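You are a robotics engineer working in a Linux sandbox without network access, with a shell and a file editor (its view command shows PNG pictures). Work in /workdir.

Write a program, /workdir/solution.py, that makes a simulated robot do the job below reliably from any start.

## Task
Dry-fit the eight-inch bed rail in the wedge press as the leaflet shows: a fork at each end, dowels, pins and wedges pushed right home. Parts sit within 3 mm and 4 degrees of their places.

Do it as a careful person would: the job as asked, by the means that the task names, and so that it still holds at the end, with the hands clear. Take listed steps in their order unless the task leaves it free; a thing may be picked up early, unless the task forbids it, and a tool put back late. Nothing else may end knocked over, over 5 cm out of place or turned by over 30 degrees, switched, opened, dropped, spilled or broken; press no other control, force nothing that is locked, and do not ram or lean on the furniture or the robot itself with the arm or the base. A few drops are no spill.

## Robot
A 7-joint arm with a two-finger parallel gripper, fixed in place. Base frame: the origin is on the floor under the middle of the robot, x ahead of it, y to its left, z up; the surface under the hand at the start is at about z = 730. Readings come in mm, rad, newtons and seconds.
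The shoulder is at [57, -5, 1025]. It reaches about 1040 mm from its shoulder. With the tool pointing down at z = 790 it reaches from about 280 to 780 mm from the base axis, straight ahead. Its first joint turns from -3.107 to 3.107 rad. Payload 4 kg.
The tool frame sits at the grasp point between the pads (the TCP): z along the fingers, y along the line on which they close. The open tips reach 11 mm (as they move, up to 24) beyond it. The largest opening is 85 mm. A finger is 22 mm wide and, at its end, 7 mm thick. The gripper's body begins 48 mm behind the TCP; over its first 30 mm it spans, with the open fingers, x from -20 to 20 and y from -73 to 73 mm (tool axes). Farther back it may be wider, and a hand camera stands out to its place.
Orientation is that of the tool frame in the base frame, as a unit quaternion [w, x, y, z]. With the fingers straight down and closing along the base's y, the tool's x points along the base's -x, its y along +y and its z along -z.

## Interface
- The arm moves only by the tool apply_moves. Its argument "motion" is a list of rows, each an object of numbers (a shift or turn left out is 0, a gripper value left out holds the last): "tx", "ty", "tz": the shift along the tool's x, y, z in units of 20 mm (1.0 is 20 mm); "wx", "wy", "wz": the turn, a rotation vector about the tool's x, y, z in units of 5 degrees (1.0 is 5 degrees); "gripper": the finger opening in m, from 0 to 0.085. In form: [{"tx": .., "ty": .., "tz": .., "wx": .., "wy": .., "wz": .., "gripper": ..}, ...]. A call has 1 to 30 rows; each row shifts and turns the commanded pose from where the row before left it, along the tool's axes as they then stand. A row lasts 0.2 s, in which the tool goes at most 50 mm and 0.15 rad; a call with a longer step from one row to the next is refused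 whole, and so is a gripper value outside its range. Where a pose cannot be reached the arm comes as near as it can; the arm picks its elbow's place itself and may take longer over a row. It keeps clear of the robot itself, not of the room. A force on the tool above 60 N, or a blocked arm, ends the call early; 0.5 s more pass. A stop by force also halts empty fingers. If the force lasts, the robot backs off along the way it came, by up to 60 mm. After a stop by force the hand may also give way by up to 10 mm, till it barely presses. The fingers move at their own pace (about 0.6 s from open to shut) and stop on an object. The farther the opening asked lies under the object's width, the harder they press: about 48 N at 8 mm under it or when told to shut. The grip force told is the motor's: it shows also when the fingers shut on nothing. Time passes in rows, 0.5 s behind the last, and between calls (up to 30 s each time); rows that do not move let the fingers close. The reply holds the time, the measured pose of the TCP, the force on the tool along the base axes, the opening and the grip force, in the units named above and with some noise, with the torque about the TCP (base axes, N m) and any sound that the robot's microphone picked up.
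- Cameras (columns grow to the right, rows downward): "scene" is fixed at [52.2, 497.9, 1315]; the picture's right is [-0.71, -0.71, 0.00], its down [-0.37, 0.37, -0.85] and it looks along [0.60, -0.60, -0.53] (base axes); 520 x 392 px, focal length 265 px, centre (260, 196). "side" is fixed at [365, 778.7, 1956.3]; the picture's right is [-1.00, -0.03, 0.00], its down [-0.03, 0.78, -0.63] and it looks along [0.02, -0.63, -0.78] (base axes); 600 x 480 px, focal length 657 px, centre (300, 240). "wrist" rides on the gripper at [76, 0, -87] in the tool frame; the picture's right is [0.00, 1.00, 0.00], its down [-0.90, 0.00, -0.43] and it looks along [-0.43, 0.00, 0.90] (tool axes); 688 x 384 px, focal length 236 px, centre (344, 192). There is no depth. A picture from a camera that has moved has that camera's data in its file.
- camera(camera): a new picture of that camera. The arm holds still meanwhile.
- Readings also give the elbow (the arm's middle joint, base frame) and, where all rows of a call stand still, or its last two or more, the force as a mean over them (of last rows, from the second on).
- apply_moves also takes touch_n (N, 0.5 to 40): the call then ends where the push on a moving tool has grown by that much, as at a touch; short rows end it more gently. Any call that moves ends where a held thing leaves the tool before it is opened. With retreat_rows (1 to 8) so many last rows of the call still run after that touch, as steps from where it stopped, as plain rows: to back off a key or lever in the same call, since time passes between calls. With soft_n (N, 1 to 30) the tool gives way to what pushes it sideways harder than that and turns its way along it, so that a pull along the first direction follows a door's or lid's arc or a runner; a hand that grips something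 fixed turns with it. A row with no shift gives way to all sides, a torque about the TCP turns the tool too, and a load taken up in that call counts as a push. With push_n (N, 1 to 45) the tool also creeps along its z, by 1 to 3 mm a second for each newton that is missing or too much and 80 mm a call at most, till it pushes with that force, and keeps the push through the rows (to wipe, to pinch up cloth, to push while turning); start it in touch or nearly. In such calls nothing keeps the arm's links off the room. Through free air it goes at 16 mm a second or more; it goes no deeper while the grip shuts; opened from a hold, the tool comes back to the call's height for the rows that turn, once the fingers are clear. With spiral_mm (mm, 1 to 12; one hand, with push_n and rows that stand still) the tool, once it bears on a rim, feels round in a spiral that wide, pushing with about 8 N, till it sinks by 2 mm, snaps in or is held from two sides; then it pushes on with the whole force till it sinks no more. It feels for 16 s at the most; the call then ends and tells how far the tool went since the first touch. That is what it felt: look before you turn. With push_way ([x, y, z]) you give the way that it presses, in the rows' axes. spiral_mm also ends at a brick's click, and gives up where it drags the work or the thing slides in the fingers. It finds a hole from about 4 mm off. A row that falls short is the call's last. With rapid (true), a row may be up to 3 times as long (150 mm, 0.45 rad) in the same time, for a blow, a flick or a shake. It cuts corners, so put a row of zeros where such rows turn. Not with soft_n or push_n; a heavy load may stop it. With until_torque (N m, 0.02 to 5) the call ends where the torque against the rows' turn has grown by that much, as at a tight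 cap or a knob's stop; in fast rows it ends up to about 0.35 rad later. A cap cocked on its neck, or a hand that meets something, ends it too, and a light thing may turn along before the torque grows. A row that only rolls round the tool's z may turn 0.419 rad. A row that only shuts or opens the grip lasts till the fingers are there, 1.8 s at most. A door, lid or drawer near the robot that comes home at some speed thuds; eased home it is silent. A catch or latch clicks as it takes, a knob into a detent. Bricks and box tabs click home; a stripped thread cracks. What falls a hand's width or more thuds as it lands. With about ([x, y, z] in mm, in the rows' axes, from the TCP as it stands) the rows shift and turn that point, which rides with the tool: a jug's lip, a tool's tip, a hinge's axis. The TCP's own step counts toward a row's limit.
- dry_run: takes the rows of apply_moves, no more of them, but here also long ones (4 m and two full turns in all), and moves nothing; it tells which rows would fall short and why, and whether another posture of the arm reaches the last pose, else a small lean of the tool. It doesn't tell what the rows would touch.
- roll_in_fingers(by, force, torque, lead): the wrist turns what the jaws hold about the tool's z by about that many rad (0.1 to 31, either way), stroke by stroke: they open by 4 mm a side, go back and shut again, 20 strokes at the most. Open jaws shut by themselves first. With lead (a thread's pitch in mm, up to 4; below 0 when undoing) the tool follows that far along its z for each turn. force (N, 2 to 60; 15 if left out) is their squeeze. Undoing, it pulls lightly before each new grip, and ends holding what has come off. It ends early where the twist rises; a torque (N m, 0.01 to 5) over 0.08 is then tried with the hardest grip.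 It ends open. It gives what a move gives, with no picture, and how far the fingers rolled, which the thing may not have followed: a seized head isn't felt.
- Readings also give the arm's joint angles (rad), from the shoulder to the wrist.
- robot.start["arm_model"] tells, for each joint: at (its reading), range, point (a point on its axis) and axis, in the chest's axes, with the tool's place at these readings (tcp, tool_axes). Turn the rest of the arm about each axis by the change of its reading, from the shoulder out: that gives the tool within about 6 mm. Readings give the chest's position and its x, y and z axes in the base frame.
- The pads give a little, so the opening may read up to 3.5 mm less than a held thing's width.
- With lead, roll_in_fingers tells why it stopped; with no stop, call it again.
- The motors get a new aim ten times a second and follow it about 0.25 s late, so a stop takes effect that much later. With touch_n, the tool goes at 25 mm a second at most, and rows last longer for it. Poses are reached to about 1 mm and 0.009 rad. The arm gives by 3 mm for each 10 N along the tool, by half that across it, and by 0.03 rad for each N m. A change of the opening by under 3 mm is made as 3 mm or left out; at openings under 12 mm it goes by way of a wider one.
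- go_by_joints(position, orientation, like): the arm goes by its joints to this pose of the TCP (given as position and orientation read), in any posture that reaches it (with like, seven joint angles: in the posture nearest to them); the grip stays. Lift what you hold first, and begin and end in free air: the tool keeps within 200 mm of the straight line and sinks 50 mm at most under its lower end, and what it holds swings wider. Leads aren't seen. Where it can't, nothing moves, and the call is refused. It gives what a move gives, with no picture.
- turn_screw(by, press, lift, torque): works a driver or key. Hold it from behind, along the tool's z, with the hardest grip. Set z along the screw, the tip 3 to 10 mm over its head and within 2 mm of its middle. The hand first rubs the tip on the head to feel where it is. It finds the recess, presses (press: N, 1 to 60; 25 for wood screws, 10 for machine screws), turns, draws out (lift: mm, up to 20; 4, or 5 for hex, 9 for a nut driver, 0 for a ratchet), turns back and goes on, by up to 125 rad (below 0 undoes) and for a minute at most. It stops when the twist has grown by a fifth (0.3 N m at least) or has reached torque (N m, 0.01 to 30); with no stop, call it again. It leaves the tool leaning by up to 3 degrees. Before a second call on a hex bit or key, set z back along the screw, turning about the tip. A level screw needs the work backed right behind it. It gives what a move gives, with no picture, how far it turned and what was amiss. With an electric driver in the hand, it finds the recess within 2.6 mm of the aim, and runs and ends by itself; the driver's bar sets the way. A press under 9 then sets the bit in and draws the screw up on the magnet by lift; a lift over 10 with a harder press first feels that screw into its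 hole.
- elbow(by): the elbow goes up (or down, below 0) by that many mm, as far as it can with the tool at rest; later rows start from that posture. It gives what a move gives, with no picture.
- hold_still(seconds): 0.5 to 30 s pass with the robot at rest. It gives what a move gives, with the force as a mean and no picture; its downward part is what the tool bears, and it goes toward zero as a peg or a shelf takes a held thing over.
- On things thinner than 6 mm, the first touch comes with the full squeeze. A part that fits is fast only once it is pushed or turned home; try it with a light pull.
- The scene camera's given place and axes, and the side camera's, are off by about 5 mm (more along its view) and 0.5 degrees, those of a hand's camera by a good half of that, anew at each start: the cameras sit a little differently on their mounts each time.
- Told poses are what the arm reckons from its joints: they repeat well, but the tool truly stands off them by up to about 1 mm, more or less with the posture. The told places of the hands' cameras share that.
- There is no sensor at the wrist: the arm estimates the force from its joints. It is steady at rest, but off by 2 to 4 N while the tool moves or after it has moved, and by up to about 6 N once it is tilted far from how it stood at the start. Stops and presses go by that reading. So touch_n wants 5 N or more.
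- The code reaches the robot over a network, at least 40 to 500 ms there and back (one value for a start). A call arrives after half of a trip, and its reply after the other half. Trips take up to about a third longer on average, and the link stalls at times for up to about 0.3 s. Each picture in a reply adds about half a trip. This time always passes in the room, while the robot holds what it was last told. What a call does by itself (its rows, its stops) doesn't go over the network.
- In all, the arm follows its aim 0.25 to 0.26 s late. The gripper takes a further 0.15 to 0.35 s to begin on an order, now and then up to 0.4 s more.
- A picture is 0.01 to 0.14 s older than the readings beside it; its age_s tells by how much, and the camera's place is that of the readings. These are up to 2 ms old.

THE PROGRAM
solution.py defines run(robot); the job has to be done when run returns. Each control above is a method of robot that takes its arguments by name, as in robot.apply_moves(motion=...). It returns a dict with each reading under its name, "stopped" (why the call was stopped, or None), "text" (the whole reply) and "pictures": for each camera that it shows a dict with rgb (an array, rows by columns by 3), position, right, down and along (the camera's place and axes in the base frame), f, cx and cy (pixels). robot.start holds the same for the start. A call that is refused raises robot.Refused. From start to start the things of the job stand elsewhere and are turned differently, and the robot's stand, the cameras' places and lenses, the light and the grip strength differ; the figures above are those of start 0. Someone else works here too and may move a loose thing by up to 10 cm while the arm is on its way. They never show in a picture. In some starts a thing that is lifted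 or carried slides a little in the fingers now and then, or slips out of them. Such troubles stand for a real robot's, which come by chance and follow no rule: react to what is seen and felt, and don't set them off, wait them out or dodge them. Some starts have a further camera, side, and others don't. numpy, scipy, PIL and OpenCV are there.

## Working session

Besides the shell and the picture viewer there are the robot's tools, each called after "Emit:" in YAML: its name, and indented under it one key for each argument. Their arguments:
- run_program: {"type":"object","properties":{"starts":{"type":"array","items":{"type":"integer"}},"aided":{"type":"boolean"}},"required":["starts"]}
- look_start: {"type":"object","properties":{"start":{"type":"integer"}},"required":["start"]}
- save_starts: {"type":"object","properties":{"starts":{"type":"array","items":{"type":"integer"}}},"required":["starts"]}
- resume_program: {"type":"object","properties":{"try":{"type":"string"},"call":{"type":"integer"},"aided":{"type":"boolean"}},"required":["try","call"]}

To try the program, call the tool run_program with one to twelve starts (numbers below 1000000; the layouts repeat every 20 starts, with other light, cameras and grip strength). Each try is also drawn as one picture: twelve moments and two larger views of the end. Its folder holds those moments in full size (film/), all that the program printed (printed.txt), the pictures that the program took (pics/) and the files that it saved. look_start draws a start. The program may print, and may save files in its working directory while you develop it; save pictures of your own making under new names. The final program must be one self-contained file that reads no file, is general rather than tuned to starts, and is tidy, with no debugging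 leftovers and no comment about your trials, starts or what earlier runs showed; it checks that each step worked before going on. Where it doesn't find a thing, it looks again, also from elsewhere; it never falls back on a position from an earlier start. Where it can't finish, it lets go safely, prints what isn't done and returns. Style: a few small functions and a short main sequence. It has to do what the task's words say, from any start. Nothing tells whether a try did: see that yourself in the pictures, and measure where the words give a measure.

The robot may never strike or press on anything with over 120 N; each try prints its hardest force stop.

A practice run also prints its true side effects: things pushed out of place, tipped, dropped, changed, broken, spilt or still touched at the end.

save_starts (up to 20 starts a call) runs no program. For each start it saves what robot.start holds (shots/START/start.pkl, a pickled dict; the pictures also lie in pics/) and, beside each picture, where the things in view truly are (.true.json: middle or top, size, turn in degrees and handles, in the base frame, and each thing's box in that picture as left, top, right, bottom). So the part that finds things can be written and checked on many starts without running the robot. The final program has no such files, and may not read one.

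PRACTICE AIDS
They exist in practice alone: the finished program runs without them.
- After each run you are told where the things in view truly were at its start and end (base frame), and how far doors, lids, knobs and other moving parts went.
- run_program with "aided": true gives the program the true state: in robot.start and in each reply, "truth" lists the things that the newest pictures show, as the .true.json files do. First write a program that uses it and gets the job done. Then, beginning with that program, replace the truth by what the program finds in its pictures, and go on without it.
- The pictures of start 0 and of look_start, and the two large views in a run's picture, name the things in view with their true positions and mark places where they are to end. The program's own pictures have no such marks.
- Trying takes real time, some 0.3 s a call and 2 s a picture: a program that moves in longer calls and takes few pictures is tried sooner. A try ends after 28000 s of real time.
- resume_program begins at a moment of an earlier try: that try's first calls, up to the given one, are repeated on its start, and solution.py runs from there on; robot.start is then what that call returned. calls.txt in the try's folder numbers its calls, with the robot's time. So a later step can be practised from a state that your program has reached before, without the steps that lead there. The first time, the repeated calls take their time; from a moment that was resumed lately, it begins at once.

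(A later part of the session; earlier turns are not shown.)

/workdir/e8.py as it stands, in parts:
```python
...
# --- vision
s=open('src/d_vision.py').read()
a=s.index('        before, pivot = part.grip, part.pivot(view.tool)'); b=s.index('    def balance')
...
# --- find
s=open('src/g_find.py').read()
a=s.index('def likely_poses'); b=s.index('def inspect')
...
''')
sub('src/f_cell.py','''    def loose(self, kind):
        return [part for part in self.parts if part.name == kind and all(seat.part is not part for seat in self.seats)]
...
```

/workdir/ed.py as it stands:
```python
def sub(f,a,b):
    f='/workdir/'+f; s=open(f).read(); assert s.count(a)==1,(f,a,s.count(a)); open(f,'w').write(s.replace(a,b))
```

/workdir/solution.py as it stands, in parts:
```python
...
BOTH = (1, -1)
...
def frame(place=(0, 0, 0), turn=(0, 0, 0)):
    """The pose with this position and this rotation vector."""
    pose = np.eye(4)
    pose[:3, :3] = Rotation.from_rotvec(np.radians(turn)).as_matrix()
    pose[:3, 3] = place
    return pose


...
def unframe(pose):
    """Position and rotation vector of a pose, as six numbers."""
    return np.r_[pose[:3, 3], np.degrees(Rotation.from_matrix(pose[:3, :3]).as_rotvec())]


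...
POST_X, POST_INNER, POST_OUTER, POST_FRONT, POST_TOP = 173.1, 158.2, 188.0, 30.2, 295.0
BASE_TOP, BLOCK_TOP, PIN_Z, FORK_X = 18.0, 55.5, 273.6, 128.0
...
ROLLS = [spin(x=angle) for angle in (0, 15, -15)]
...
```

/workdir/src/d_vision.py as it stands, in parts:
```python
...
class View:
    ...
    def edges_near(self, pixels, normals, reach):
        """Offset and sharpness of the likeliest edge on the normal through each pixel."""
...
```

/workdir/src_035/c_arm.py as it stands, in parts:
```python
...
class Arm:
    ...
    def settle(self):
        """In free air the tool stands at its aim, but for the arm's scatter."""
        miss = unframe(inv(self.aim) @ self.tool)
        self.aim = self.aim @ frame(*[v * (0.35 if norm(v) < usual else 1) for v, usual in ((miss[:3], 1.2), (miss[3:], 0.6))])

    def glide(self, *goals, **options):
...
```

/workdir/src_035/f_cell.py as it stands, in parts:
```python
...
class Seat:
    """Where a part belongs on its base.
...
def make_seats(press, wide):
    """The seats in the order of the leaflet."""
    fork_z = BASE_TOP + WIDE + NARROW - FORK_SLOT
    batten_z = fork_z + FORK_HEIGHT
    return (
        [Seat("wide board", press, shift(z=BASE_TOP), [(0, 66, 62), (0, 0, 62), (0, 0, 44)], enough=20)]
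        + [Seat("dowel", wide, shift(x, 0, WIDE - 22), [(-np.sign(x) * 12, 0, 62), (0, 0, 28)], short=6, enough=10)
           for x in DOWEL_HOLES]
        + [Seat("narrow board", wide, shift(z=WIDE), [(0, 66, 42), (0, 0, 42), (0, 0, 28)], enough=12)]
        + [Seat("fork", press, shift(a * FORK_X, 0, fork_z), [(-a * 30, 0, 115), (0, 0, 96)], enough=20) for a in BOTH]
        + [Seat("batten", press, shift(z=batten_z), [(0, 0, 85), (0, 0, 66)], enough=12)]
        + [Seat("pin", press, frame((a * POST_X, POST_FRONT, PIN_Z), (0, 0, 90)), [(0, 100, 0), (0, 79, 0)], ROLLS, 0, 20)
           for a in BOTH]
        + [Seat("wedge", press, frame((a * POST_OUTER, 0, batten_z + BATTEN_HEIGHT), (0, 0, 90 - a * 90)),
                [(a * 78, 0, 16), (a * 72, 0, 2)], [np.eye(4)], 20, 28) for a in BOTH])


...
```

```bash
cd /workdir && grep -v "ELBOW\|^   ->" runs/037_start202/log.txt | sed -n 1,200p | grep -A42 "find 103" | cut -c1-160 | tail -34; python o36.py "wide board" | grep ^037
```

```text
   grip 127 wide board 0.2 [ 0.03 -0.08 -0.06  0.   -0.01  0.02] 19.8
   true held 129 wide board [-0.45  0.41  0.67] tilt 0
   grip 129 wide board 0.0 [ 0.01  0.01 -0.01 -0.   -0.01 -0.01] 19.8
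   true held 131 wide board [-0.84  0.07  0.78] tilt 0
   grip 131 wide board 0.0 [ 0.01 -0.01 -0.01 -0.   -0.01  0.  ] 19.8
  mouth [ 0.94 -0.26  0.65 -0.11 -0.07  0.2 ]
  in wide board [0. 0. 0.] [ 0.24 -0.57 35.36 -0.12 -0.69  0.2 ] [-2.5 -1.2 -0.2] None
   true held 134 wide board [-0.6   0.8   0.54] tilt 1
   grip 134 wide board 0.3 [ 0.18 -0.1   0.15  0.    0.02  0.03] 19.8
  mouth [-0.21 -0.43 -0.03 -0.11 -0.1   0.13]
  in wide board [-1.  0.  0.] [-0.7  -0.09 35.17 -0.08 -0.61  0.23] [-1.7 -1.   0. ] None
   true held 137 wide board [-0.6   0.84  0.82] tilt 1
   grip 137 wide board 0.2 [ 0.07 -0.11  0.05  0.    0.02  0.01] 19.8
  mouth [-0.34  0.1  -0.27 -0.11 -0.11  0.14]
  in wide board [1. 0. 0.] [ 0.14 -0.57 35.34 -0.23 -0.69  0.14] [-3.9 -0.8  0.2] None
   true held 140 wide board [-0.1   0.99  1.01] tilt 2
   grip 140 wide board 3.2 [-0.09  0.   -0.22 -0.    0.91 -0.02] 19.8
  SLID 140 wide board 3.2
  mouth [ 0.38  1.8  -0.32  0.07  0.02 -0.39]
  in wide board [0.  1.1 0. ] [-0.18  0.04 35.28 -0.09 -0.66 -0.28] [ 0.  -1.5 -0.2] None
   true held 144 wide board [-1.12  0.84  0.61] tilt 1
   grip 144 wide board 0.3 [ 0.08 -0.06  0.04  0.    0.01  0.07] 19.8
  mouth [ 0.25  1.85 -0.31  0.22  0.06 -0.07]
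   true held 146 wide board [-1.02  0.76  0.11] tilt 1
   grip 146 wide board 0.3 [-0.07  0.22 -0.05 -0.   -0.   -0.03] 19.8
  in wide board [ 0.  -1.1  0. ] [-0.59 -0.99  0.79  0.2   0.33  0.  ] [-4.4  0.9  1. ] None
  seated 152 wide board 0.74 [-1.2  -1.08  2.79  0.1   0.37  0.18]
  press 0.7/0 True [ 0.08  0.37 -0.69  0.08 -0.21 -0.05] [-0.85 -0.43 -0.1 ]
  press -0.1/4 True [-0.06 -0.19  0.11  0.03 -0.1  -0.05] [-1.56  0.28 -3.8 ]
  press -0.3/9 True [ 0.01  0.44  0.31 -0.46  0.19  0.06] [-2.05  0.21 -9.  ]
  press -0.3/12 True [ 0.01  0.3   0.31 -0.16  0.07  0.06] [ -2.33   0.49 -12.  ]
  press -0.2/16 True [ 0.08  1.22  0.21 -0.16  0.07  0.06] [ -2.26   0.28 -16.4 ]
  press -0.4/20 True [-0.2   0.23  0.41 -0.37 -0.02  0.06] [ -1.77  -0.5  -20.3 ]
  seated 167 wide board 1.06 [ 0.72  0.02  0.62  0.02 -0.01 -0.02]
037_start202 67 mouth [-0.28 -0.61 -0.31 - dF [-1.13  2.26 -1.6 ] dT [-0.24  0.11 -0.06] mv 0.0  [0. 0. 0.] [ 0.22 0.06 0.17 0.01 0.32 -0.02] [ 1.
037_start202 stopped early [ 0.94 -0.26  0.65 -0.11 -0.07  0.2 ]   in wide board [0. 0. 0.] [ 0.24 -0.57 35.36 -0.12 -0.69  0.2 ] [-2.5 -1.2 -0.2] None
037_start202 stopped early [-0.21 -0.43 -0.03 -0.11 -0.1   0.13]   in wide board [-1.  0.  0.] [-0.7  -0.09 35.17 -0.08 -0.61  0.23] [-1.7 -1.   0. ] None
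037_start202 stopped early [-0.34  0.1  -0.27 -0.11 -0.11  0.14]   in wide board [1. 0. 0.] [ 0.14 -0.57 35.34 -0.23 -0.69  0.14] [-3.9 -0.8  0.2] None
037_start202 stopped early [ 0.38  1.8  -0.32  0.07  0.02 -0.39]   in wide board [0.  1.1 0. ] [-0.18  0.04 35.28 -0.09 -0.66 -0.28] [ 0.  -1.5 -0.2] None
037_start202 146 mouth [ 0.25 1.85 -0.31 0. dF [-3.18  0.08  1.81] dT [ 0.17 -0.38  0.09] mv 0.3  [ 0. -1.1 0. ] [-0.59 -0.99 0.79 0.2 0.33 0. ] [-
037_start208 66 mouth [-0.88 -0.93 0.29 -0 dF [-1.2 -1.9 -0.6] dT [ 0.33 -0.36  0.06] mv 0.0  [0. 0. 0.] [ 0.34 -0.25 0.36 0.11 0.04 0.11] [ 1.
037_start208 141 mouth [ 0. -0.22 -0.29 0.0 dF [ 0.4 -1.   1.3] dT [ 0.    0.1  -0.04] mv 0.0  [0. 0. 0.] [-0.2 -0.3 0.47 0.01 -0.13 0.03] [0.1 
037_start214 68 mouth [ 0.14 -0.24 -0.57 0 dF [-0.4 -1.4 -0.5] dT [0.18 0.03 0.09] mv 0.0  [0. 0. 0.] [ 0.26 0.21 -0.1 0.12 -0.07 0.01] [-2.
037_start214 138 mouth [-0.05 0.5 0.95 0.24 dF [-1.4  0.6  1.5] dT [ 0.22 -0.2  -0.07] mv 0.1  [0. 0. 0.] [-0.02 -0.27 0.17 0.15 -0.12 -0.02] [-
037_start217 68 mouth [ 0.13 0.05 -0.27 0. dF [ 0.36 -0.07 -1.1 ] dT [0.08 0.16 0.19] mv 0.0  [0. 0. 0.] [ 0.05 -1.02 0.19 -0.07 0.08 0.02] [-1
037_start217 143 mouth [-0.18 -0.35 1.03 -0 dF [-0.21  1.34 -1.3 ] dT [-0.13  0.02  0.05] mv 0.0  [0. 0. 0.] [-0.21 -0.27 0.67 -0.14 -0.08 0.01] [ 
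```

```bash
cd /workdir && cat > fin.sh <<'E'
cd /workdir; cat src/*.py | grep -v '#D$' > solution.py; python -c "import solution"; awk 'length>120{print FILENAME": "FNR": "length": "$0}' solution.py; wc -l solution.py; python -m pyflakes solution.py 2>/dev/null
E
sh fin.sh
```

```text
solution.py: 455: 127:         self.aim = self.aim @ frame(*[v * (0.35 if norm(v) < usual else 1) for v, usual in ((miss[:3], 1.2), (miss[3:], 0.6))])
solution.py: 586: 121:                                   *view.edges_near(pixels, normals, reach), norm(along, axis=1) * shape.lengths[chosen]])
solution.py: 932: 122:         + [Seat("pin", press, frame((a * POST_X, POST_FRONT, PIN_Z), (0, 0, 90)), [(0, 100, 0), (0, 79, 0)], ROLLS, 0, 20)
solution.py: 1026: 122: VIEWPOINTS = (((-250, 150, 400), 150, 15), ((-380, 60, 350), 180, 10), ((-130, 0, 370), 180, 20), ((130, 0, 370), 180, 0),
1458 solution.py
```

```bash
cd /workdir && cat > e1.py <<'E'
from ed import sub
sub('src/c_arm.py',"""        miss = unframe(inv(self.aim) @ self.tool)
        self.aim = self.aim @ frame(*[v * (0.35 if norm(v) < usual else 1) for v, usual in ((miss[:3], 1.2), (miss[3:], 0.6))])
""","""        misses = zip(unframe(inv(self.aim) @ self.tool).reshape(2, 3), (1.2, 0.6))
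        self.aim = self.aim @ frame(*[miss * (0.35 if norm(miss) < scatter else 1) for miss, scatter in misses])
""")
sub('src/d_vision.py',"""                                  *view.edges_near(pixels, normals, reach), norm(along, axis=1) * shape.lengths[chosen]])
""","""                                  *view.edges_near(pixels, normals, reach),
                                  norm(along, axis=1) * shape.lengths[chosen]])
""")
sub('src/f_cell.py',"""        + [Seat("pin", press, frame((a * POST_X, POST_FRONT, PIN_Z), (0, 0, 90)), [(0, 100, 0), (0, 79, 0)], ROLLS, 0, 20)
           for a in BOTH]
""","""        + [Seat("pin", press, frame((a * POST_X, POST_FRONT, PIN_Z), (0, 0, 90)),
                [(0, 100, 0), (0, 79, 0)], ROLLS, enough=20) for a in BOTH]
""")
sub('src/f_cell.py',"[np.eye(4)], 20, 28) for a in BOTH])","[np.eye(4)], short=20, enough=28) for a in BOTH])")
sub('src/g_find.py',"""VIEWPOINTS = (((-250, 150, 400), 150, 15), ((-380, 60, 350), 180, 10), ((-130, 0, 370), 180, 20), ((130, 0, 370), 180, 0),
              ((250, 110, 400), -150, 15), ((0, 60, 370), -90, 0), ((-200, 110, 400), -60, 15), ((-130, 0, 370), 0, 0),
              ((130, 0, 370), 0, 0), ((330, 40, 380), 0, 20), ((60, 130, 400), 20, 15))
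""","""VIEWPOINTS = (((-250, 150, 400), 150, 15), ((-380, 60, 350), 180, 10), ((-130, 0, 370), 180, 20),
              ((130, 0, 370), 180, 0), ((250, 110, 400), -150, 15), ((0, 60, 370), -90, 0),
              ((-200, 110, 400), -60, 15), ((-130, 0, 370), 0, 0), ((130, 0, 370), 0, 0),
              ((330, 40, 380), 0, 20), ((60, 130, 400), 20, 15))
""")
E
python e1.py; sh fin.sh; cp -r src src_038; grep -n "print\|open(\|import " solution.py
```

```text
1460 solution.py
7:import collections
8:import contextlib
9:import copy
10:import functools
11:import itertools
13:import cv2
14:import numpy as np
15:from numpy.linalg import inv, norm
16:from scipy.spatial.transform import Rotation
1430:            print(f"Trying again: {trouble}.")
1456:        print(f"Stopped: {reason}. Not fitted: {', '.join(seat.kind for seat in left)}.")
1460:        print(f"The hand is not clear: {reason}.")
```

Emit:
run_program:
  starts: [300,301,302,303,304,305,306,307,308,309,310,311]

```text
start 300: the program ran to its end; ended at 2086 s after 1152 calls; force stops 0; side effects: none; picture: runs/038_start300/film.png
truly, at the start (base frame, mm): wide cherry board middle [445.0, 296.0, 805.0], turned 0.0 degrees; narrow cherry board middle [445.0, 224.0, 773.0], turned 0.0 degrees; shouldered batten middle [268.0, -85.0, 741.0], turned -90.0 degrees; walnut fork middle [396.0, -468.0, 782.0], turned 128.0 degrees; steel pin middle [445.0, -343.0, 755.0], turned -90.0 degrees; red wedge middle [371.0, -20.0, 740.0], turned 98.0 degrees; walnut fork middle [484.0, -497.0, 782.0], turned -67.0 degrees; steel pin middle [445.0, -397.0, 755.0], turned -90.0 degrees; red wedge middle [361.0, -191.0, 740.0], turned -109.0 degrees; fluted dowel middle [298.0, -346.0, 756.0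], turned -90.0 degrees; fluted dowel middle [298.0, -390.0, 756.0], turned -90.0 degrees; fluted dowel middle [298.0, -434.0, 756.0], turned -90.0 degrees; fluted dowel middle [342.0, -346.0, 756.0], turned -90.0 degrees; fluted dowel middle [342.0, -390.0, 756.0], turned -90.0 degrees; fluted dowel middle [342.0, -434.0, 756.0], turned -90.0 degrees
truly, at the end (base frame, mm): wide cherry board middle [467.0, -66.0, 815.0], turned -90.0 degrees; narrow cherry board middle [467.0, -65.0, 916.0], turned -90.0 degrees; shouldered batten middle [467.0, -65.0, 976.0], turned -90.0 degrees; walnut fork middle [467.0, 64.0, 913.0], turned -90.0 degrees; steel pin middle [461.0, -238.0, 1003.0], turned -90.0 degrees; red wedge middle [467.0, -233.0, 997.0], turned -90.0 degrees; walnut fork middle [467.0, -194.0, 913.0], turned -90.0 degrees; steel pin middle [460.0, 108.0, 1003.0], turned -90.0 degrees; red wedge middle [467.0, 103.0, 997.0], turned 90.0 degrees; fluted dowel middle [467.0, -186.0, 881.0], turned 60.0 degrees; fluted dowel middle [467.0, -138.0, 881.0], turned -31.0 degrees; fluted dowel middle [467.0, 6.0, 881.0], turned -90.0 degrees; fluted dowel middle [467.0, 54.0, 881.0], turned -102.0 degrees; fluted dowel middle [467.0, -42.0, 881.0], turned 104.0 degrees; fluted dowel middle [467.0, -90.0, 881.0], turned 180.0 degrees; rail leaflet middle [641.0, -476.0, 863.0], turned -91.0 degrees
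Trying again: the arm was stopped on its way: stopped in row 7: the held thing left the tool; the commanded pose is now the measured one.
Trying again: the arm was stopped on its way: stopped in row 7: the held thing left the tool; the commanded pose is now the measured one.

start 301: the program ran to its end; ended at 988 s after 671 calls; force stops 0; side effects: none; picture: runs/038_start301/film.png
truly, at the start (base frame, mm): wide cherry board middle [595.0, -35.0, 805.0], turned -45.0 degrees; narrow cherry board middle [550.0, -210.0, 765.0], turned -94.0 degrees; shouldered batten middle [288.0, -117.0, 741.0], turned 54.0 degrees; walnut fork middle [40.0, -556.0, 782.0], turned -158.0 degrees; steel pin middle [143.0, -487.0, 755.0], turned -135.0 degrees; red wedge middle [347.0, -179.0, 740.0], turned 53.0 degrees; walnut fork middle [108.0, -610.0, 782.0], turned -133.0 degrees; steel pin middle [105.0, -524.0, 755.0], turned -135.0 degrees; red wedge middle [266.0, -278.0, 740.0], turned 47.0 degrees; fluted dowel middle [6.0, -416.0, 756.0], turned -135.0 degrees; fluted dowel middle [-25.0, -447.0, 756.0], turned -135.0 degrees; fluted dowel middle [68.0, -416.0, 756.0], turned -135.0 degrees; fluted dowel middle [37.0, -447.0, 756.0], turned -135.0 degrees; fluted dowel middle [6.0, -478.0, 756.0], turned -135.0 degrees
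truly, at the end (base frame, mm): wide cherry board middle [354.0, -306.0, 815.0], turned -135.0 degrees; narrow cherry board middle [354.0, -306.0, 916.0], turned 45.0 degrees; shouldered batten middle [355.0, -306.0, 976.0], turned -135.0 degrees; walnut fork middle [264.0, -396.0, 913.0], turned -135.0 degrees; steel pin middle [473.0, -179.0, 1003.0], turned -137.0 degrees; red wedge middle [474.0, -187.0, 997.0], turned 45.0 degrees; walnut fork middle [447.0, -214.0, 913.0], turned 45.0 degrees; steel pin middle [228.0, -423.0, 1003.0], turned -135.0 degrees; red wedge middle [237.0, -425.0, 997.0], turned -135.0 degrees; rail leaflet middle [191.0, -723.0, 863.0], turned -136.0 degrees

start 302: the program ran to its end; ended at 956 s after 583 calls; force stops 0; side effects: none; picture: runs/038_start302/film.png
truly, at the start (base frame, mm): wide cherry board middle [701.0, -70.0, 805.0], turned -45.0 degrees; narrow cherry board middle [650.0, -121.0, 773.0], turned -45.0 degrees; shouldered batten middle [349.0, -193.0, 741.0], turned -135.0 degrees; walnut fork middle [106.0, -602.0, 782.0], turned -115.0 degrees; steel pin middle [249.0, -522.0, 755.0], turned -135.0 degrees; red wedge middle [463.0, -169.0, 740.0], turned 25.0 degrees; walnut fork middle [176.0, -664.0, 782.0], turned -133.0 degrees; steel pin middle [211.0, -560.0, 755.0], turned -135.0 degrees; red wedge middle [277.0, -351.0, 740.0], turned -140.0 degrees; fluted dowel middle [143.0, -420.0, 756.0], turned -135.0 degrees
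truly, at the end (base frame, mm): wide cherry board middle [460.0, -341.0, 815.0], turned 45.0 degrees; narrow cherry board middle [460.0, -342.0, 916.0], turned 45.0 degrees; shouldered batten middle [462.0, -341.0, 976.0], turned -135.0 degrees; walnut fork middle [553.0, -249.0, 913.0], turned 45.0 degrees; steel pin middle [335.0, -458.0, 1003.0], turned -135.0 degrees; red wedge middle [342.0, -460.0, 997.0], turned -135.0 degrees; walnut fork middle [369.0, -432.0, 913.0], turned -135.0 degrees; steel pin middle [579.0, -214.0, 1003.0], turned -135.0 degrees; red wedge middle [581.0, -223.0, 997.0], turned 45.0 degrees; fluted dowel middle [375.0, -426.0, 881.0], turned 16.0 degrees; rail leaflet middle [278.0, -764.0, 863.0], turned -135.0 degrees

start 303: the program ran to its end; ended at 1005 s after 667 calls; force stops 1, the hardest at 60 N; side effects: none; picture: runs/038_start303/film.png
truly, at the start (base frame, mm): wide cherry board middle [630.0, -141.0, 805.0], turned -45.0 degrees; narrow cherry board middle [579.0, -192.0, 773.0], turned -45.0 degrees; shouldered batten middle [277.0, -270.0, 741.0], turned -136.0 degrees; walnut fork middle [46.0, -688.0, 782.0], turned -125.0 degrees; steel pin middle [178.0, -593.0, 755.0], turned -135.0 degrees; red wedge middle [384.0, -250.0, 740.0], turned -133.0 degrees; walnut fork middle [102.0, -740.0, 782.0], turned -138.0 degrees; steel pin middle [140.0, -630.0, 755.0], turned -135.0 degrees; red wedge middle [188.0, -504.0, 740.0], turned 114.0 degrees; fluted dowel middle [72.0, -491.0, 756.0], turned -135.0 degrees; fluted dowel middle [41.0, -522.0, 756.0], turned -135.0 degrees; fluted dowel middle [10.0, -553.0, 756.0], turned -135.0 degrees; fluted dowel middle [103.0, -522.0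, 756.0], turned -135.0 degrees; fluted dowel middle [72.0, -553.0, 756.0], turned -135.0 degrees; fluted dowel middle [41.0, -584.0, 756.0], turned -135.0 degrees
truly, at the end (base frame, mm): wide cherry board middle [391.0, -411.0, 815.0], turned -135.0 degrees; narrow cherry board middle [391.0, -410.0, 916.0], turned -135.0 degrees; shouldered batten middle [391.0, -412.0, 976.0], turned -135.0 degrees; walnut fork middle [482.0, -320.0, 913.0], turned 45.0 degrees; steel pin middle [508.0, -285.0, 1003.0], turned -136.0 degrees; red wedge middle [509.0, -292.0, 997.0], turned 45.0 degrees; walnut fork middle [299.0, -502.0, 913.0], turned -135.0 degrees; steel pin middle [264.0, -529.0, 1003.0], turned -135.0 degrees; red wedge middle [272.0, -530.0, 997.0], turned -135.0 degrees; fluted dowel middle [306.0, -496.0, 881.0], turned 47.0 degrees; fluted dowel middle [340.0, -462.0, 881.0], turned -76.0 degrees; fluted dowel middle [374.0, -428.0, 881.0], turned -135.0 degrees; fluted dowel middle [476.0, -326.0, 881.0], turned -106.0 degrees; fluted dowel middle [442.0, -360.0, 881.0], turned 165.0 degrees; fluted dowel middle [408.0, -394.0, 881.0], turned -135.0 degrees; rail leaflet middle [251.0, -790.0, 863.0], turned -135.0 degrees

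start 304: the program ran to its end; ended at 686 s after 373 calls; force stops 0; side effects: rp wide on the floor; picture: runs/038_start304/film.png
truly, at the start (base frame, mm): wide cherry board middle [595.0, -35.0, 805.0], turned -45.0 degrees; narrow cherry board middle [544.0, -86.0, 773.0], turned -45.0 degrees; shouldered batten middle [239.0, -193.0, 741.0], turned -132.0 degrees; walnut fork middle [-15.0, -549.0, 782.0], turned -111.0 degrees; steel pin middle [143.0, -487.0, 755.0], turned -135.0 degrees; red wedge middle [340.0, -177.0, 740.0], turned 45.0 degrees; walnut fork middle [36.0, -594.0, 782.0], turned -147.0 degrees; steel pin middle [105.0, -524.0, 755.0], turned -135.0 degrees; red wedge middle [261.0, -263.0, 740.0], turned -130.0 degrees; fluted dowel middle [37.0, -385.0, 756.0], turned -135.0 degrees; fluted dowel middle [6.0, -416.0, 756.0], turned -135.0 degrees; fluted dowel middle [-25.0, -447.0, 756.0], turned -135.0 degrees; fluted dowel middle [68.0, -416.0, 756.0], turned -135.0 degrees; fluted dowel middle [37.0, -447.0, 756.0], turned -135.0 degrees; fluted dowel middle [6.0, -478.0, 756.0], turned -135.0 degrees
truly, at the end (base frame, mm): wide cherry board middle [768.0, 171.0, 10.0], turned -47.0 degrees; narrow cherry board middle [544.0, -85.0, 773.0], turned -45.0 degrees; shouldered batten middle [239.0, -193.0, 741.0], turned -132.0 degrees; walnut fork middle [-15.0, -549.0, 782.0], turned -111.0 degrees; steel pin middle [143.0, -487.0, 755.0], turned -135.0 degrees; red wedge middle [340.0, -177.0, 740.0], turned 45.0 degrees; walnut fork middle [36.0, -594.0, 782.0], turned -147.0 degrees; steel pin middle [105.0, -524.0, 755.0], turned -135.0 degrees; red wedge middle [261.0, -263.0, 740.0], turned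 -130.0 degrees; fluted dowel middle [37.0, -385.0, 756.0], turned -135.0 degrees; fluted dowel middle [6.0, -416.0, 756.0], turned -135.0 degrees; fluted dowel middle [-25.0, -447.0, 756.0], turned -135.0 degrees; fluted dowel middle [68.0, -416.0, 756.0], turned -135.0 degrees; fluted dowel middle [37.0, -447.0, 756.0], turned -135.0 degrees; fluted dowel middle [6.0, -478.0, 756.0], turned -135.0 degrees; rail leaflet middle [157.0, -760.0, 863.0], turned -135.0 degrees
Trying again: the arm was stopped on its way: stopped in row 6: the held thing left the tool; the commanded pose is now the measured one.
Stopped: the wide board is not found. Not fitted: wide board, dowel, dowel, dowel, dowel, dowel, dowel, narrow board, fork, fork, batten, pin, pin, wedge, wedge.

start 305: the program ran to its end; ended at 859 s after 601 calls; force stops 1, the hardest at 60 N; side effects: none; picture: runs/038_start305/film.png
truly, at the start (base frame, mm): wide cherry board middle [665.0, -35.0, 805.0], turned -45.0 degrees; narrow cherry board middle [614.0, -85.0, 773.0], turned -45.0 degrees; shouldered batten middle [260.0, -201.0, 741.0], turned 48.0 degrees; walnut fork middle [87.0, -546.0, 782.0], turned -117.0 degrees; steel pin middle [213.0, -487.0, 755.0], turned -135.0 degrees; red wedge middle [408.0, -157.0, 740.0], turned 38.0 degrees; walnut fork middle [160.0, -616.0, 782.0], turned -124.0 degrees; steel pin middle [176.0, -524.0, 755.0], turned -135.0 degrees; red wedge middle [325.0, -258.0, 740.0], turned -136.0 degrees; fluted dowel middle [108.0, -385.0, 756.0], turned -135.0 degrees; fluted dowel middle [76.0, -416.0, 756.0], turned -135.0 degrees; fluted dowel middle [45.0, -447.0, 756.0], turned -135.0 degrees; fluted dowel middle [139.0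, -416.0, 756.0], turned -135.0 degrees; fluted dowel middle [108.0, -447.0, 756.0], turned -135.0 degrees; fluted dowel middle [76.0, -478.0, 756.0], turned -135.0 degrees
truly, at the end (base frame, mm): wide cherry board middle [426.0, -305.0, 815.0], turned 45.0 degrees; narrow cherry board middle [426.0, -305.0, 916.0], turned 45.0 degrees; shouldered batten middle [426.0, -305.0, 976.0], turned -135.0 degrees; walnut fork middle [518.0, -214.0, 913.0], turned 45.0 degrees; steel pin middle [299.0, -423.0, 1003.0], turned -135.0 degrees; red wedge middle [545.0, -187.0, 997.0], turned 45.0 degrees; walnut fork middle [335.0, -397.0, 913.0], turned -135.0 degrees; steel pin middle [543.0, -178.0, 1003.0], turned 45.0 degrees; red wedge middle [307.0, -424.0, 997.0], turned -135.0 degrees; fluted dowel middle [342.0, -390.0, 881.0], turned -16.0 degrees; fluted dowel middle [376.0, -356.0, 881.0], turned -75.0 degrees; fluted dowel middle [443.0, -288.0, 881.0], turned 46.0 degrees; fluted dowel middle [511.0, -220.0, 881.0], turned -104.0 degrees; fluted dowel middle [477.0, -254.0, 881.0], turned 165.0 degrees; fluted dowel middle [410.0, -322.0, 881.0], turned -45.0 degrees; rail leaflet middle [243.0, -731.0, 863.0], turned -135.0 degrees

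start 306: the program ran to its end; ended at 1308 s after 745 calls; force stops 1, the hardest at 60 N; side effects: none; picture: runs/038_start306/film.png
truly, at the start (base frame, mm): wide cherry board middle [495.0, 396.0, 805.0], turned 0.0 degrees; narrow cherry board middle [495.0, 324.0, 773.0], turned 0.0 degrees; shouldered batten middle [319.0, 33.0, 741.0], turned -91.0 degrees; walnut fork middle [365.0, -391.0, 782.0], turned -94.0 degrees; steel pin middle [495.0, -244.0, 755.0], turned -90.0 degrees; red wedge middle [410.0, 22.0, 740.0], turned 91.0 degrees; walnut fork middle [485.0, -386.0, 782.0], turned -72.0 degrees; steel pin middle [495.0, -297.0, 755.0], turned -90.0 degrees; red wedge middle [403.0, -131.0, 740.0], turned -125.0 degrees; fluted dowel middle [348.0, -246.0, 756.0], turned -90.0 degrees; fluted dowel middle [348.0, -290.0, 756.0], turned -90.0 degrees; fluted dowel middle [348.0, -334.0, 756.0], turned -90.0 degrees; fluted dowel middle [392.0, -246.0, 756.0], turned -90.0 degrees; fluted dowel middle [392.0, -290.0, 756.0], turned -90.0 degrees; fluted dowel middle [392.0, -334.0, 756.0], turned -90.0 degrees
truly, at the end (base frame, mm): wide cherry board middle [517.0, 36.0, 815.0], turned 90.0 degrees; narrow cherry board middle [516.0, 36.0, 917.0], turned 90.0 degrees; shouldered batten middle [518.0, 34.0, 976.0], turned -90.0 degrees; walnut fork middle [517.0, -94.0, 912.0], turned -89.0 degrees; steel pin middle [507.0, 207.0, 1003.0], turned -90.0 degrees; red wedge middle [518.0, 210.0, 998.0], turned 90.0 degrees; walnut fork middle [516.0, 155.0, 914.0], turned 90.0 degrees; steel pin middle [511.0, -138.0, 1003.0], turned -89.0 degrees; red wedge middle [516.0, -141.0, 989.0], turned -92.0 degrees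; fluted dowel middle [517.0, -84.0, 881.0], turned 22.0 degrees; fluted dowel middle [517.0, -36.0, 881.0], turned -30.0 degrees; fluted dowel middle [517.0, 12.0, 881.0], turned 134.0 degrees; fluted dowel middle [516.0, 156.0, 881.0], turned -59.0 degrees; fluted dowel middle [517.0, 108.0, 881.0], turned -150.0 degrees; fluted dowel middle [517.0, 60.0, 881.0], turned 90.0 degrees; rail leaflet middle [692.0, -372.0, 863.0], turned -92.0 degrees
Trying again: the arm was stopped on its way: stopped in row 8: the held thing left the tool; the commanded pose is now the measured one.
Trying again: the arm was stopped on its way: stopped in row 5: the held thing left the tool; the commanded pose is now the measured one.

start 307: the program ran to its end; ended at 1012 s after 668 calls; force stops 0; side effects: none; picture: runs/038_start307/film.png
truly, at the start (base frame, mm): wide cherry board middle [445.0, 346.0, 805.0], turned 0.0 degrees; narrow cherry board middle [445.0, 274.0, 773.0], turned 0.0 degrees; shouldered batten middle [289.0, -12.0, 741.0], turned -86.0 degrees; walnut fork middle [404.0, -445.0, 782.0], turned -108.0 degrees; steel pin middle [445.0, -293.0, 755.0], turned -90.0 degrees; red wedge middle [378.0, 71.0, 740.0], turned 123.0 degrees; walnut fork middle [474.0, -461.0, 782.0], turned -102.0 degrees; steel pin middle [445.0, -347.0, 755.0], turned -90.0 degrees; red wedge middle [360.0, -153.0, 740.0], turned -82.0 degrees; fluted dowel middle [298.0, -296.0, 756.0], turned -90.0 degrees; fluted dowel middle [298.0, -340.0, 756.0], turned -90.0 degrees; fluted dowel middle [298.0, -384.0, 756.0], turned -90.0 degrees; fluted dowel middle [342.0, -296.0, 756.0], turned -90.0 degrees; fluted dowel middle [342.0, -340.0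, 756.0], turned -90.0 degrees; fluted dowel middle [342.0, -384.0, 756.0], turned -90.0 degrees
truly, at the end (base frame, mm): wide cherry board middle [467.0, -16.0, 815.0], turned -90.0 degrees; narrow cherry board middle [467.0, -16.0, 916.0], turned -90.0 degrees; shouldered batten middle [467.0, -15.0, 976.0], turned -90.0 degrees; walnut fork middle [467.0, -143.0, 913.0], turned -90.0 degrees; steel pin middle [460.0, 158.0, 1003.0], turned -90.0 degrees; red wedge middle [467.0, 153.0, 997.0], turned 90.0 degrees; walnut fork middle [467.0, 113.0, 913.0], turned 90.0 degrees; steel pin middle [461.0, -188.0, 1003.0], turned -90.0 degrees; red wedge middle [468.0, -183.0, 997.0], turned -90.0 degrees; rail leaflet middle [639.0, -445.0, 863.0], turned -90.0 degrees

start 308: the program ran to its end; ended at 1466 s after 901 calls; force stops 0; side effects: none; picture: runs/038_start308/film.png
truly, at the start (base frame, mm): wide cherry board middle [545.0, 246.0, 805.0], turned 0.0 degrees; narrow cherry board middle [545.0, 174.0, 773.0], turned 0.0 degrees; shouldered batten middle [381.0, -96.0, 741.0], turned -90.0 degrees; walnut fork middle [448.0, -551.0, 782.0], turned -108.0 degrees; steel pin middle [545.0, -393.0, 755.0], turned -90.0 degrees; red wedge middle [456.0, 62.0, 740.0], turned -101.0 degrees; walnut fork middle [569.0, -538.0, 782.0], turned -118.0 degrees; steel pin middle [545.0, -447.0, 755.0], turned -90.0 degrees; red wedge middle [460.0, -183.0, 740.0], turned -79.0 degrees; fluted dowel middle [398.0, -396.0, 756.0], turned -90.0 degrees; fluted dowel middle [398.0, -440.0, 756.0], turned -90.0 degrees; fluted dowel middle [398.0, -484.0, 756.0], turned -90.0 degrees; fluted dowel middle [442.0, -396.0, 756.0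], turned -90.0 degrees; fluted dowel middle [442.0, -440.0, 756.0], turned -90.0 degrees; fluted dowel middle [442.0, -484.0, 756.0], turned -90.0 degrees
truly, at the end (base frame, mm): wide cherry board middle [567.0, -114.0, 815.0], turned 90.0 degrees; narrow cherry board middle [567.0, -115.0, 916.0], turned -90.0 degrees; shouldered batten middle [567.0, -115.0, 976.0], turned -90.0 degrees; walnut fork middle [567.0, 14.0, 913.0], turned 90.0 degrees; steel pin middle [561.0, 58.0, 1003.0], turned -91.0 degrees; red wedge middle [568.0, 53.0, 997.0], turned 90.0 degrees; walnut fork middle [567.0, -242.0, 913.0], turned -90.0 degrees; steel pin middle [561.0, -288.0, 1003.0], turned -97.0 degrees; red wedge middle [568.0, -283.0, 997.0], turned -90.0 degrees; fluted dowel middle [567.0, -234.0, 881.0], turned 60.0 degrees; fluted dowel middle [567.0, -186.0, 881.0], turned -31.0 degrees; fluted dowel middle [567.0, -90.0, 881.0], turned 173.0 degrees; fluted dowel middle [567.0, 6.0, 881.0], turned -60.0 degrees; fluted dowel middle [567.0, -42.0, 881.0], turned -150.0 degrees; fluted dowel middle [567.0, -138.0, 881.0], turned -89.0 degrees; rail leaflet middle [739.0, -545.0, 863.0], turned -90.0 degrees
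Trying again: the arm was stopped on its way: stopped in row 4: the held thing left the tool; the commanded pose is now the measured one.
Trying again: the arm was stopped on its way: stopped in row 1: the held thing left the tool; the commanded pose is now the measured one.

start 309: the program ran to its end; ended at 1054 s after 734 calls; force stops 2, the hardest at 60 N; side effects: none; picture: runs/038_start309/film.png
truly, at the start (base frame, mm): wide cherry board middle [595.0, -105.0, 805.0], turned -45.0 degrees; narrow cherry board middle [658.0, -99.0, 765.0], turned -46.0 degrees; shouldered batten middle [252.0, -243.0, 741.0], turned -140.0 degrees; walnut fork middle [60.0, -612.0, 782.0], turned -140.0 degrees; steel pin middle [143.0, -557.0, 755.0], turned -135.0 degrees; red wedge middle [339.0, -251.0, 740.0], turned 43.0 degrees; walnut fork middle [7.0, -641.0, 782.0], turned -158.0 degrees; steel pin middle [105.0, -595.0, 755.0], turned -135.0 degrees; red wedge middle [220.0, -378.0, 740.0], turned -140.0 degrees; fluted dowel middle [37.0, -455.0, 756.0], turned -135.0 degrees; fluted dowel middle [6.0, -486.0, 756.0], turned -135.0 degrees; fluted dowel middle [-25.0, -518.0, 756.0], turned -135.0 degrees; fluted dowel middle [68.0, -486.0, 756.0], turned -135.0 degrees; fluted dowel middle [37.0, -518.0, 756.0], turned -135.0 degrees; fluted dowel middle [6.0, -549.0, 756.0], turned -135.0 degrees
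truly, at the end (base frame, mm): wide cherry board middle [355.0, -376.0, 815.0], turned -135.0 degrees; narrow cherry board middle [355.0, -376.0, 916.0], turned -135.0 degrees; shouldered batten middle [356.0, -376.0, 976.0], turned -135.0 degrees; walnut fork middle [447.0, -284.0, 913.0], turned 45.0 degrees; steel pin middle [473.0, -250.0, 1003.0], turned -135.0 degrees; red wedge middle [474.0, -257.0, 997.0], turned 45.0 degrees; walnut fork middle [264.0, -466.0, 913.0], turned -135.0 degrees; steel pin middle [228.0, -494.0, 1003.0], turned -135.0 degrees; red wedge middle [237.0, -495.0, 997.0], turned -135.0 degrees; fluted dowel middle [270.0, -461.0, 881.0], turned 15.0 degrees; fluted dowel middle [304.0, -427.0, 881.0], turned -76.0 degrees; fluted dowel middle [338.0, -393.0, 881.0], turned -136.0 degrees; fluted dowel middle [440.0, -291.0, 881.0], turned -105.0 degrees; fluted dowel middle [406.0, -325.0, 881.0], turned 164.0 degrees; fluted dowel middle [372.0, -359.0, 881.0], turned 134.0 degrees; rail leaflet middle [172.0, -802.0, 863.0], turned -135.0 degrees
Trying again: the wedge is not where it was.

start 310: the program ran to its end; ended at 937 s after 605 calls; force stops 0; side effects: none; picture: runs/038_start310/film.png
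truly, at the start (base frame, mm): wide cherry board middle [395.0, 246.0, 805.0], turned 0.0 degrees; narrow cherry board middle [395.0, 174.0, 773.0], turned 0.0 degrees; shouldered batten middle [254.0, -129.0, 741.0], turned -89.0 degrees; walnut fork middle [314.0, -547.0, 782.0], turned -75.0 degrees; steel pin middle [395.0, -394.0, 755.0], turned -90.0 degrees; red wedge middle [323.0, -63.0, 740.0], turned -115.0 degrees; walnut fork middle [420.0, -541.0, 782.0], turned -84.0 degrees; steel pin middle [395.0, -447.0, 755.0], turned -90.0 degrees; red wedge middle [323.0, -279.0, 740.0], turned 117.0 degrees; fluted dowel middle [248.0, -396.0, 756.0], turned -90.0 degrees; fluted dowel middle [248.0, -440.0, 756.0], turned -90.0 degrees; fluted dowel middle [248.0, -484.0, 756.0], turned -90.0 degrees; fluted dowel middle [292.0, -396.0, 756.0], turned -90.0 degrees; fluted dowel middle [292.0, -440.0, 756.0], turned -90.0 degrees; fluted dowel middle [292.0, -484.0, 756.0], turned -90.0 degrees
truly, at the end (base frame, mm): wide cherry board middle [417.0, -115.0, 815.0], turned -90.0 degrees; narrow cherry board middle [417.0, -115.0, 916.0], turned -90.0 degrees; shouldered batten middle [417.0, -115.0, 976.0], turned -90.0 degrees; walnut fork middle [417.0, 14.0, 913.0], turned 90.0 degrees; steel pin middle [410.0, 58.0, 1003.0], turned 95.0 degrees; red wedge middle [418.0, -283.0, 997.0], turned -90.0 degrees; walnut fork middle [417.0, -243.0, 913.0], turned -90.0 degrees; steel pin middle [410.0, -288.0, 1003.0], turned -91.0 degrees; red wedge middle [417.0, 53.0, 997.0], turned 90.0 degrees; fluted dowel middle [417.0, -235.0, 881.0], turned 60.0 degrees; fluted dowel middle [417.0, -187.0, 881.0], turned -161.0 degrees; fluted dowel middle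 [417.0, -139.0, 881.0], turned -91.0 degrees; fluted dowel middle [417.0, 5.0, 881.0], turned -60.0 degrees; fluted dowel middle [417.0, -43.0, 881.0], turned -150.0 degrees; fluted dowel middle [417.0, -91.0, 881.0], turned -90.0 degrees; rail leaflet middle [586.0, -520.0, 863.0], turned -90.0 degrees

start 311: the program ran to its end; ended at 1145 s after 664 calls; force stops 0; side effects: none; picture: runs/038_start311/film.png
truly, at the start (base frame, mm): wide cherry board middle [445.0, 346.0, 805.0], turned 0.0 degrees; narrow cherry board middle [624.0, 44.0, 765.0], turned 83.0 degrees; shouldered batten middle [276.0, 28.0, 741.0], turned -89.0 degrees; walnut fork middle [366.0, -439.0, 782.0], turned -84.0 degrees; steel pin middle [445.0, -294.0, 755.0], turned -90.0 degrees; red wedge middle [348.0, 143.0, 740.0], turned 117.0 degrees; walnut fork middle [431.0, -414.0, 782.0], turned -94.0 degrees; steel pin middle [445.0, -347.0, 755.0], turned -90.0 degrees; red wedge middle [358.0, -168.0, 740.0], turned -114.0 degrees; fluted dowel middle [298.0, -296.0, 756.0], turned -90.0 degrees; fluted dowel middle [298.0, -340.0, 756.0], turned -90.0 degrees; fluted dowel middle [298.0, -384.0, 756.0], turned -90.0 degrees; fluted dowel middle [342.0, -296.0, 756.0], turned -90.0 degrees; fluted dowel middle [342.0, -340.0, 756.0], turned -90.0 degrees; fluted dowel middle [342.0, -384.0, 756.0], turned -90.0 degrees
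truly, at the end (base frame, mm): wide cherry board middle [467.0, -16.0, 815.0], turned -90.0 degrees; narrow cherry board middle [467.0, -15.0, 916.0], turned -90.0 degrees; shouldered batten middle [467.0, -15.0, 976.0], turned 90.0 degrees; walnut fork middle [467.0, -144.0, 913.0], turned -90.0 degrees; steel pin middle [461.0, 158.0, 1003.0], turned -90.0 degrees; red wedge middle [467.0, -183.0, 997.0], turned -90.0 degrees; walnut fork middle [467.0, 113.0, 913.0], turned 90.0 degrees; steel pin middle [461.0, -188.0, 1003.0], turned -90.0 degrees; red wedge middle [467.0, 153.0, 997.0], turned 90.0 degrees; fluted dowel middle [467.0, -136.0, 881.0], turned 59.0 degrees; fluted dowel middle [467.0, -88.0, 881.0], turned -31.0 degrees; fluted dowel middle [467.0, -40.0, 881.0], turned -90.0 degrees; fluted dowel middle [467.0, 104.0, 881.0], turned -60.0 degrees; fluted dowel middle [467.0, 56.0, 881.0], turned -151.0 degrees; fluted dowel middle [467.0, 8.0, 881.0], turned 60.0 degrees; rail leaflet middle [643.0, -421.0, 863.0], turned -89.0 degrees
Trying again: the wedge is not where it was.
```

View /workdir/runs/038_start304/film.png

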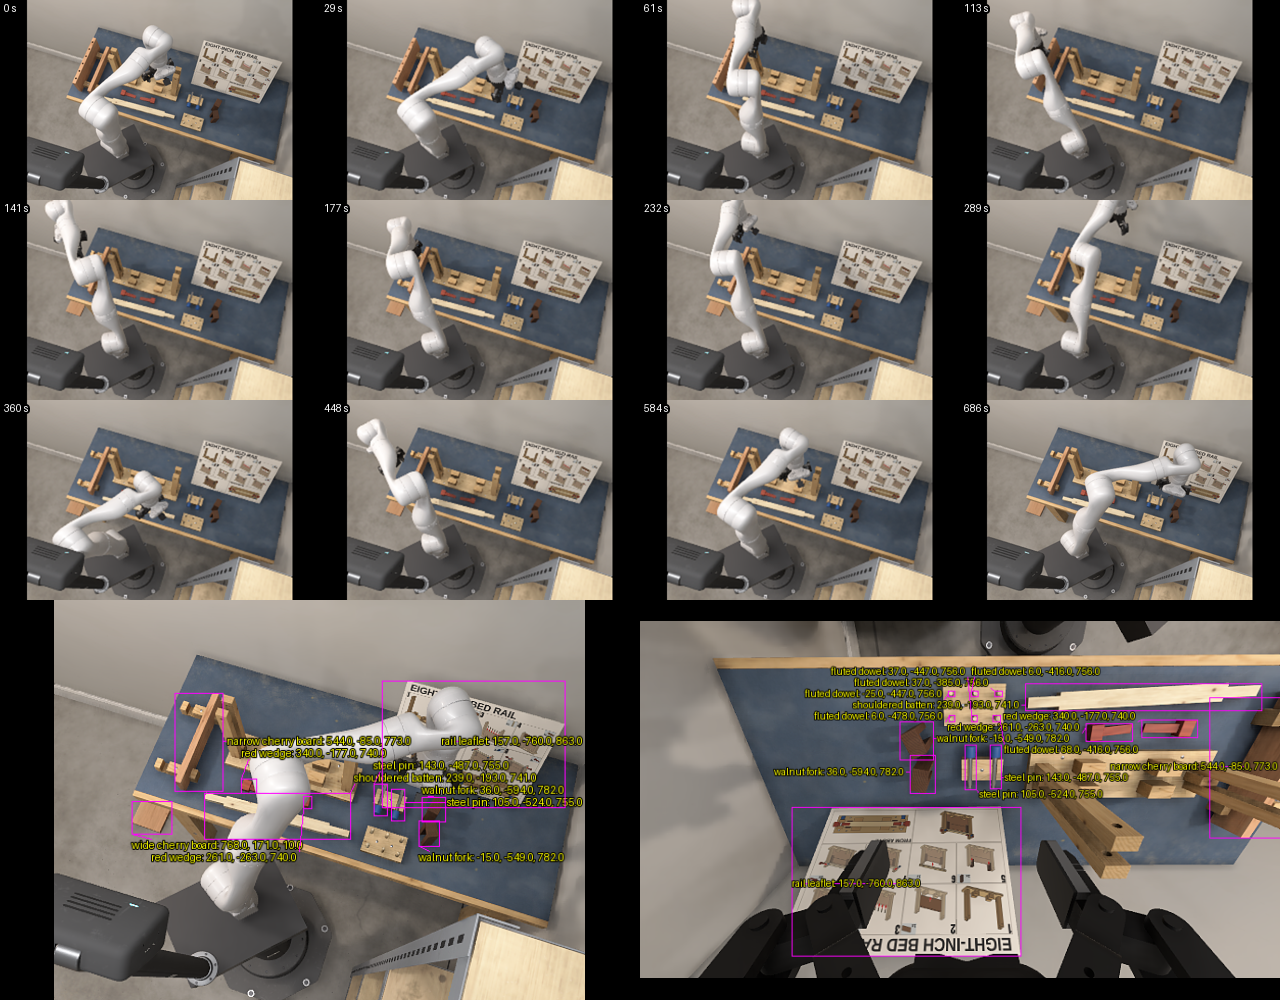

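View /workdir/runs/038_start306/film.png

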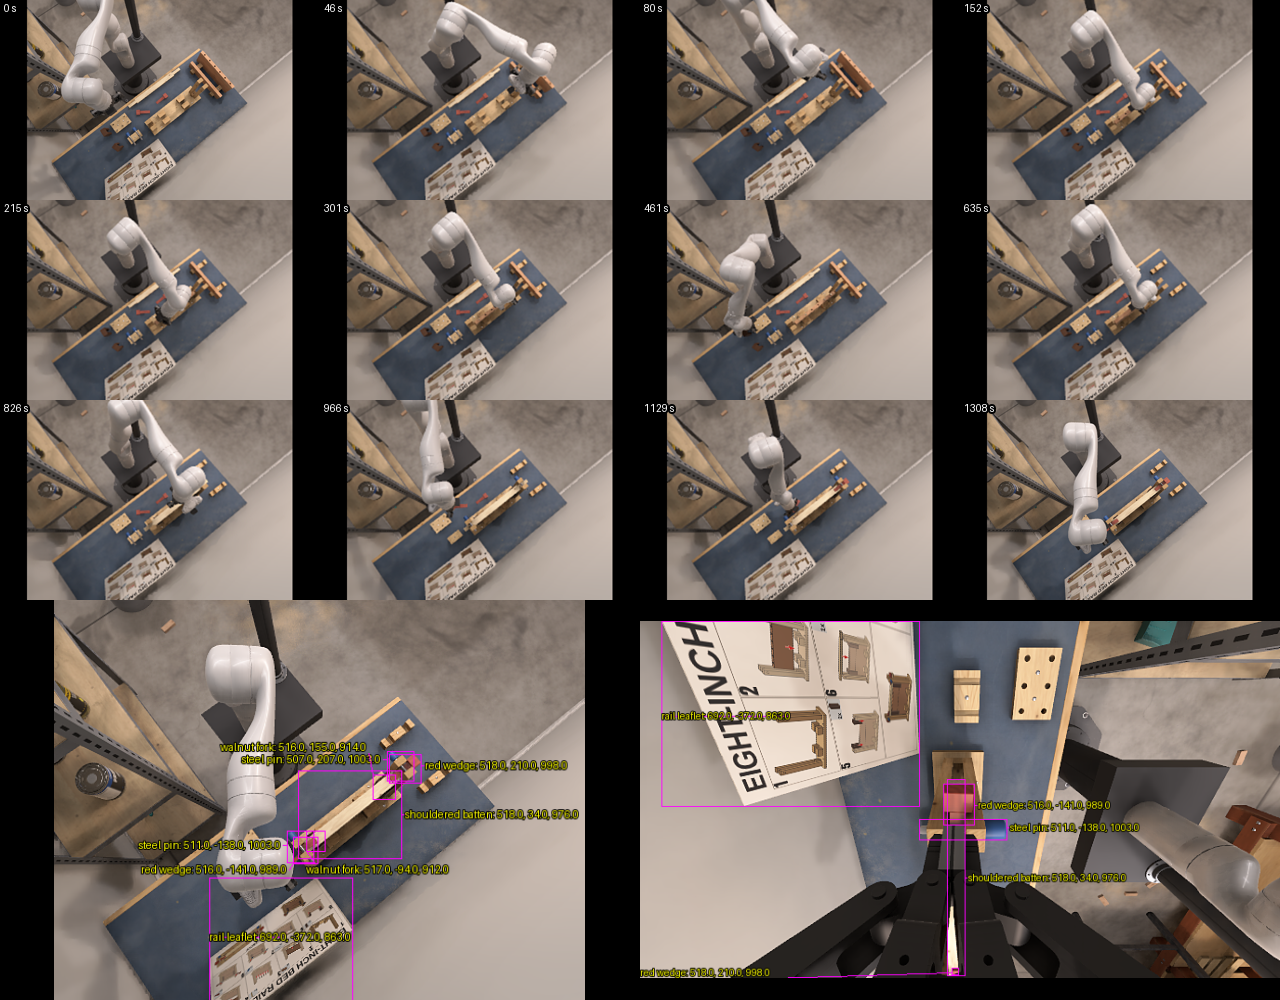

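```bash
cd /workdir; ls runs/038_start304 runs/038_start304/pics | head -60 | tr '\n' ' '; sed -n 45,80p runs/038_start304/calls.txt
```

```text
runs/038_start304: calls.txt film film.png pics printed.txt solution.py  runs/038_start304/pics: 000_scene.json 000_scene.png 000_side.json 000_side.png 000_wrist.json 000_wrist.png 003_wrist.json 003_wrist.png 008_wrist.json 008_wrist.png 013_wrist.json 013_wrist.png 021_wrist.json 021_wrist.png 023_wrist.json 023_wrist.png 027_wrist.json 027_wrist.png 031_wrist.json 031_wrist.png 033_wrist.json 033_wrist.png 037_wrist.json 037_wrist.png 040_wrist.json 040_wrist.png 044_wrist.json 044_wrist.png 048_wrist.json 048_wrist.png 051_wrist.json 051_wrist.png 055_wrist.json 055_wrist.png 062_wrist.json 062_wrist.png 067_wrist.json 067_wrist.png 070_wrist.json 070_wrist.png 074_wrist.json 074_wrist.png 085_wrist.json 085_wrist.png 090_wrist.json 090_wrist.png 093_wrist.json 093_wrist.png 097_wrist.json 097_wrist.png 107_wrist.json 45 69.6 s camera
46 101.1 s apply_moves
47 104.2 s apply_moves
48 107.4 s apply_moves
49 108.2 s apply_moves
50 108.4 s camera
51 110.8 s apply_moves
52 113.1 s apply_moves
53 113.9 s apply_moves
54 114.1 s camera
55 116.7 s apply_moves
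56 117.9 s apply_moves
57 118.0 s camera
58 119.2 s apply_moves
59 120.1 s apply_moves
60 120.2 s camera
61 124.0 s apply_moves
62 125.6 s apply_moves
63 127.2 s apply_moves
64 128.9 s apply_moves
65 131.2 s apply_moves
66 133.4 s apply_moves
67 135.7 s apply_moves
68 137.7 s apply_moves
69 137.9 s camera
70 139.0 s elbow
71 141.2 s apply_moves
72 143.2 s apply_moves
73 143.4 s camera
74 145.8 s apply_moves
75 147.8 s apply_moves
76 148.0 s camera
77 150.4 s apply_moves
78 152.6 s apply_moves
79 152.8 s camera
80 158.6 s elbow
```

```bash
cd /workdir && cat runs/038_start306/printed.txt; ls runs/038_start306/pics/*.png | wc -l; ls runs/038_start306/pics | grep png | tr '\n' ' ' | sed 's/_wrist.png//g'; cat runs/038_start306/pics/003_wrist.json; ls runs/038_start306/film; grep -c camera runs/038_start306/calls.txt
```

```text
Trying again: the arm was stopped on its way: stopped in row 8: the held thing left the tool; the commanded pose is now the measured one.
Trying again: the arm was stopped on its way: stopped in row 5: the held thing left the tool; the commanded pose is now the measured one.
141
000_scene.png 000_side.png 000 003 008 013 021 023 027 031 033 037 041 045 050 054 058 065 070 073 077 084 087 089 091 099 107 110 113 116 123 126 161 165 168 171 177 179 203 205 209 212 218 221 245 248 251 254 259 262 285 288 292 295 303 305 336 339 342 345 355 357 385 390 393 396 401 403 405 408 415 421 424 428 431 438 440 450 459 461 464 467 473 475 483 487 493 496 499 504 506 508 515 521 523 526 529 535 537 567 569 572 575 580 582 599 601 604 607 618 621 625 629 637 640 643 647 654 656 659 662 668 670 693 695 698 702 713 716 719 722 731 734 740 745 755 757 760 763 771 773 {"position": [290.5, -241.7, 1268.1], "right": [-0.3807, 0.9247, -0.0006], "down": [0.8909, 0.367,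 0.2675], "along": [0.2475, 0.1013, -0.9636], "f": 235.7, "cx": 344.0, "cy": 192.0, "age_s": 0.032}00_0s.png
01_46s.png
02_80s.png
03_152s.png
04_215s.png
05_301s.png
06_461s.png
07_635s.png
08_826s.png
09_966s.png
10_1129s.png
11_1308s.png
138
```

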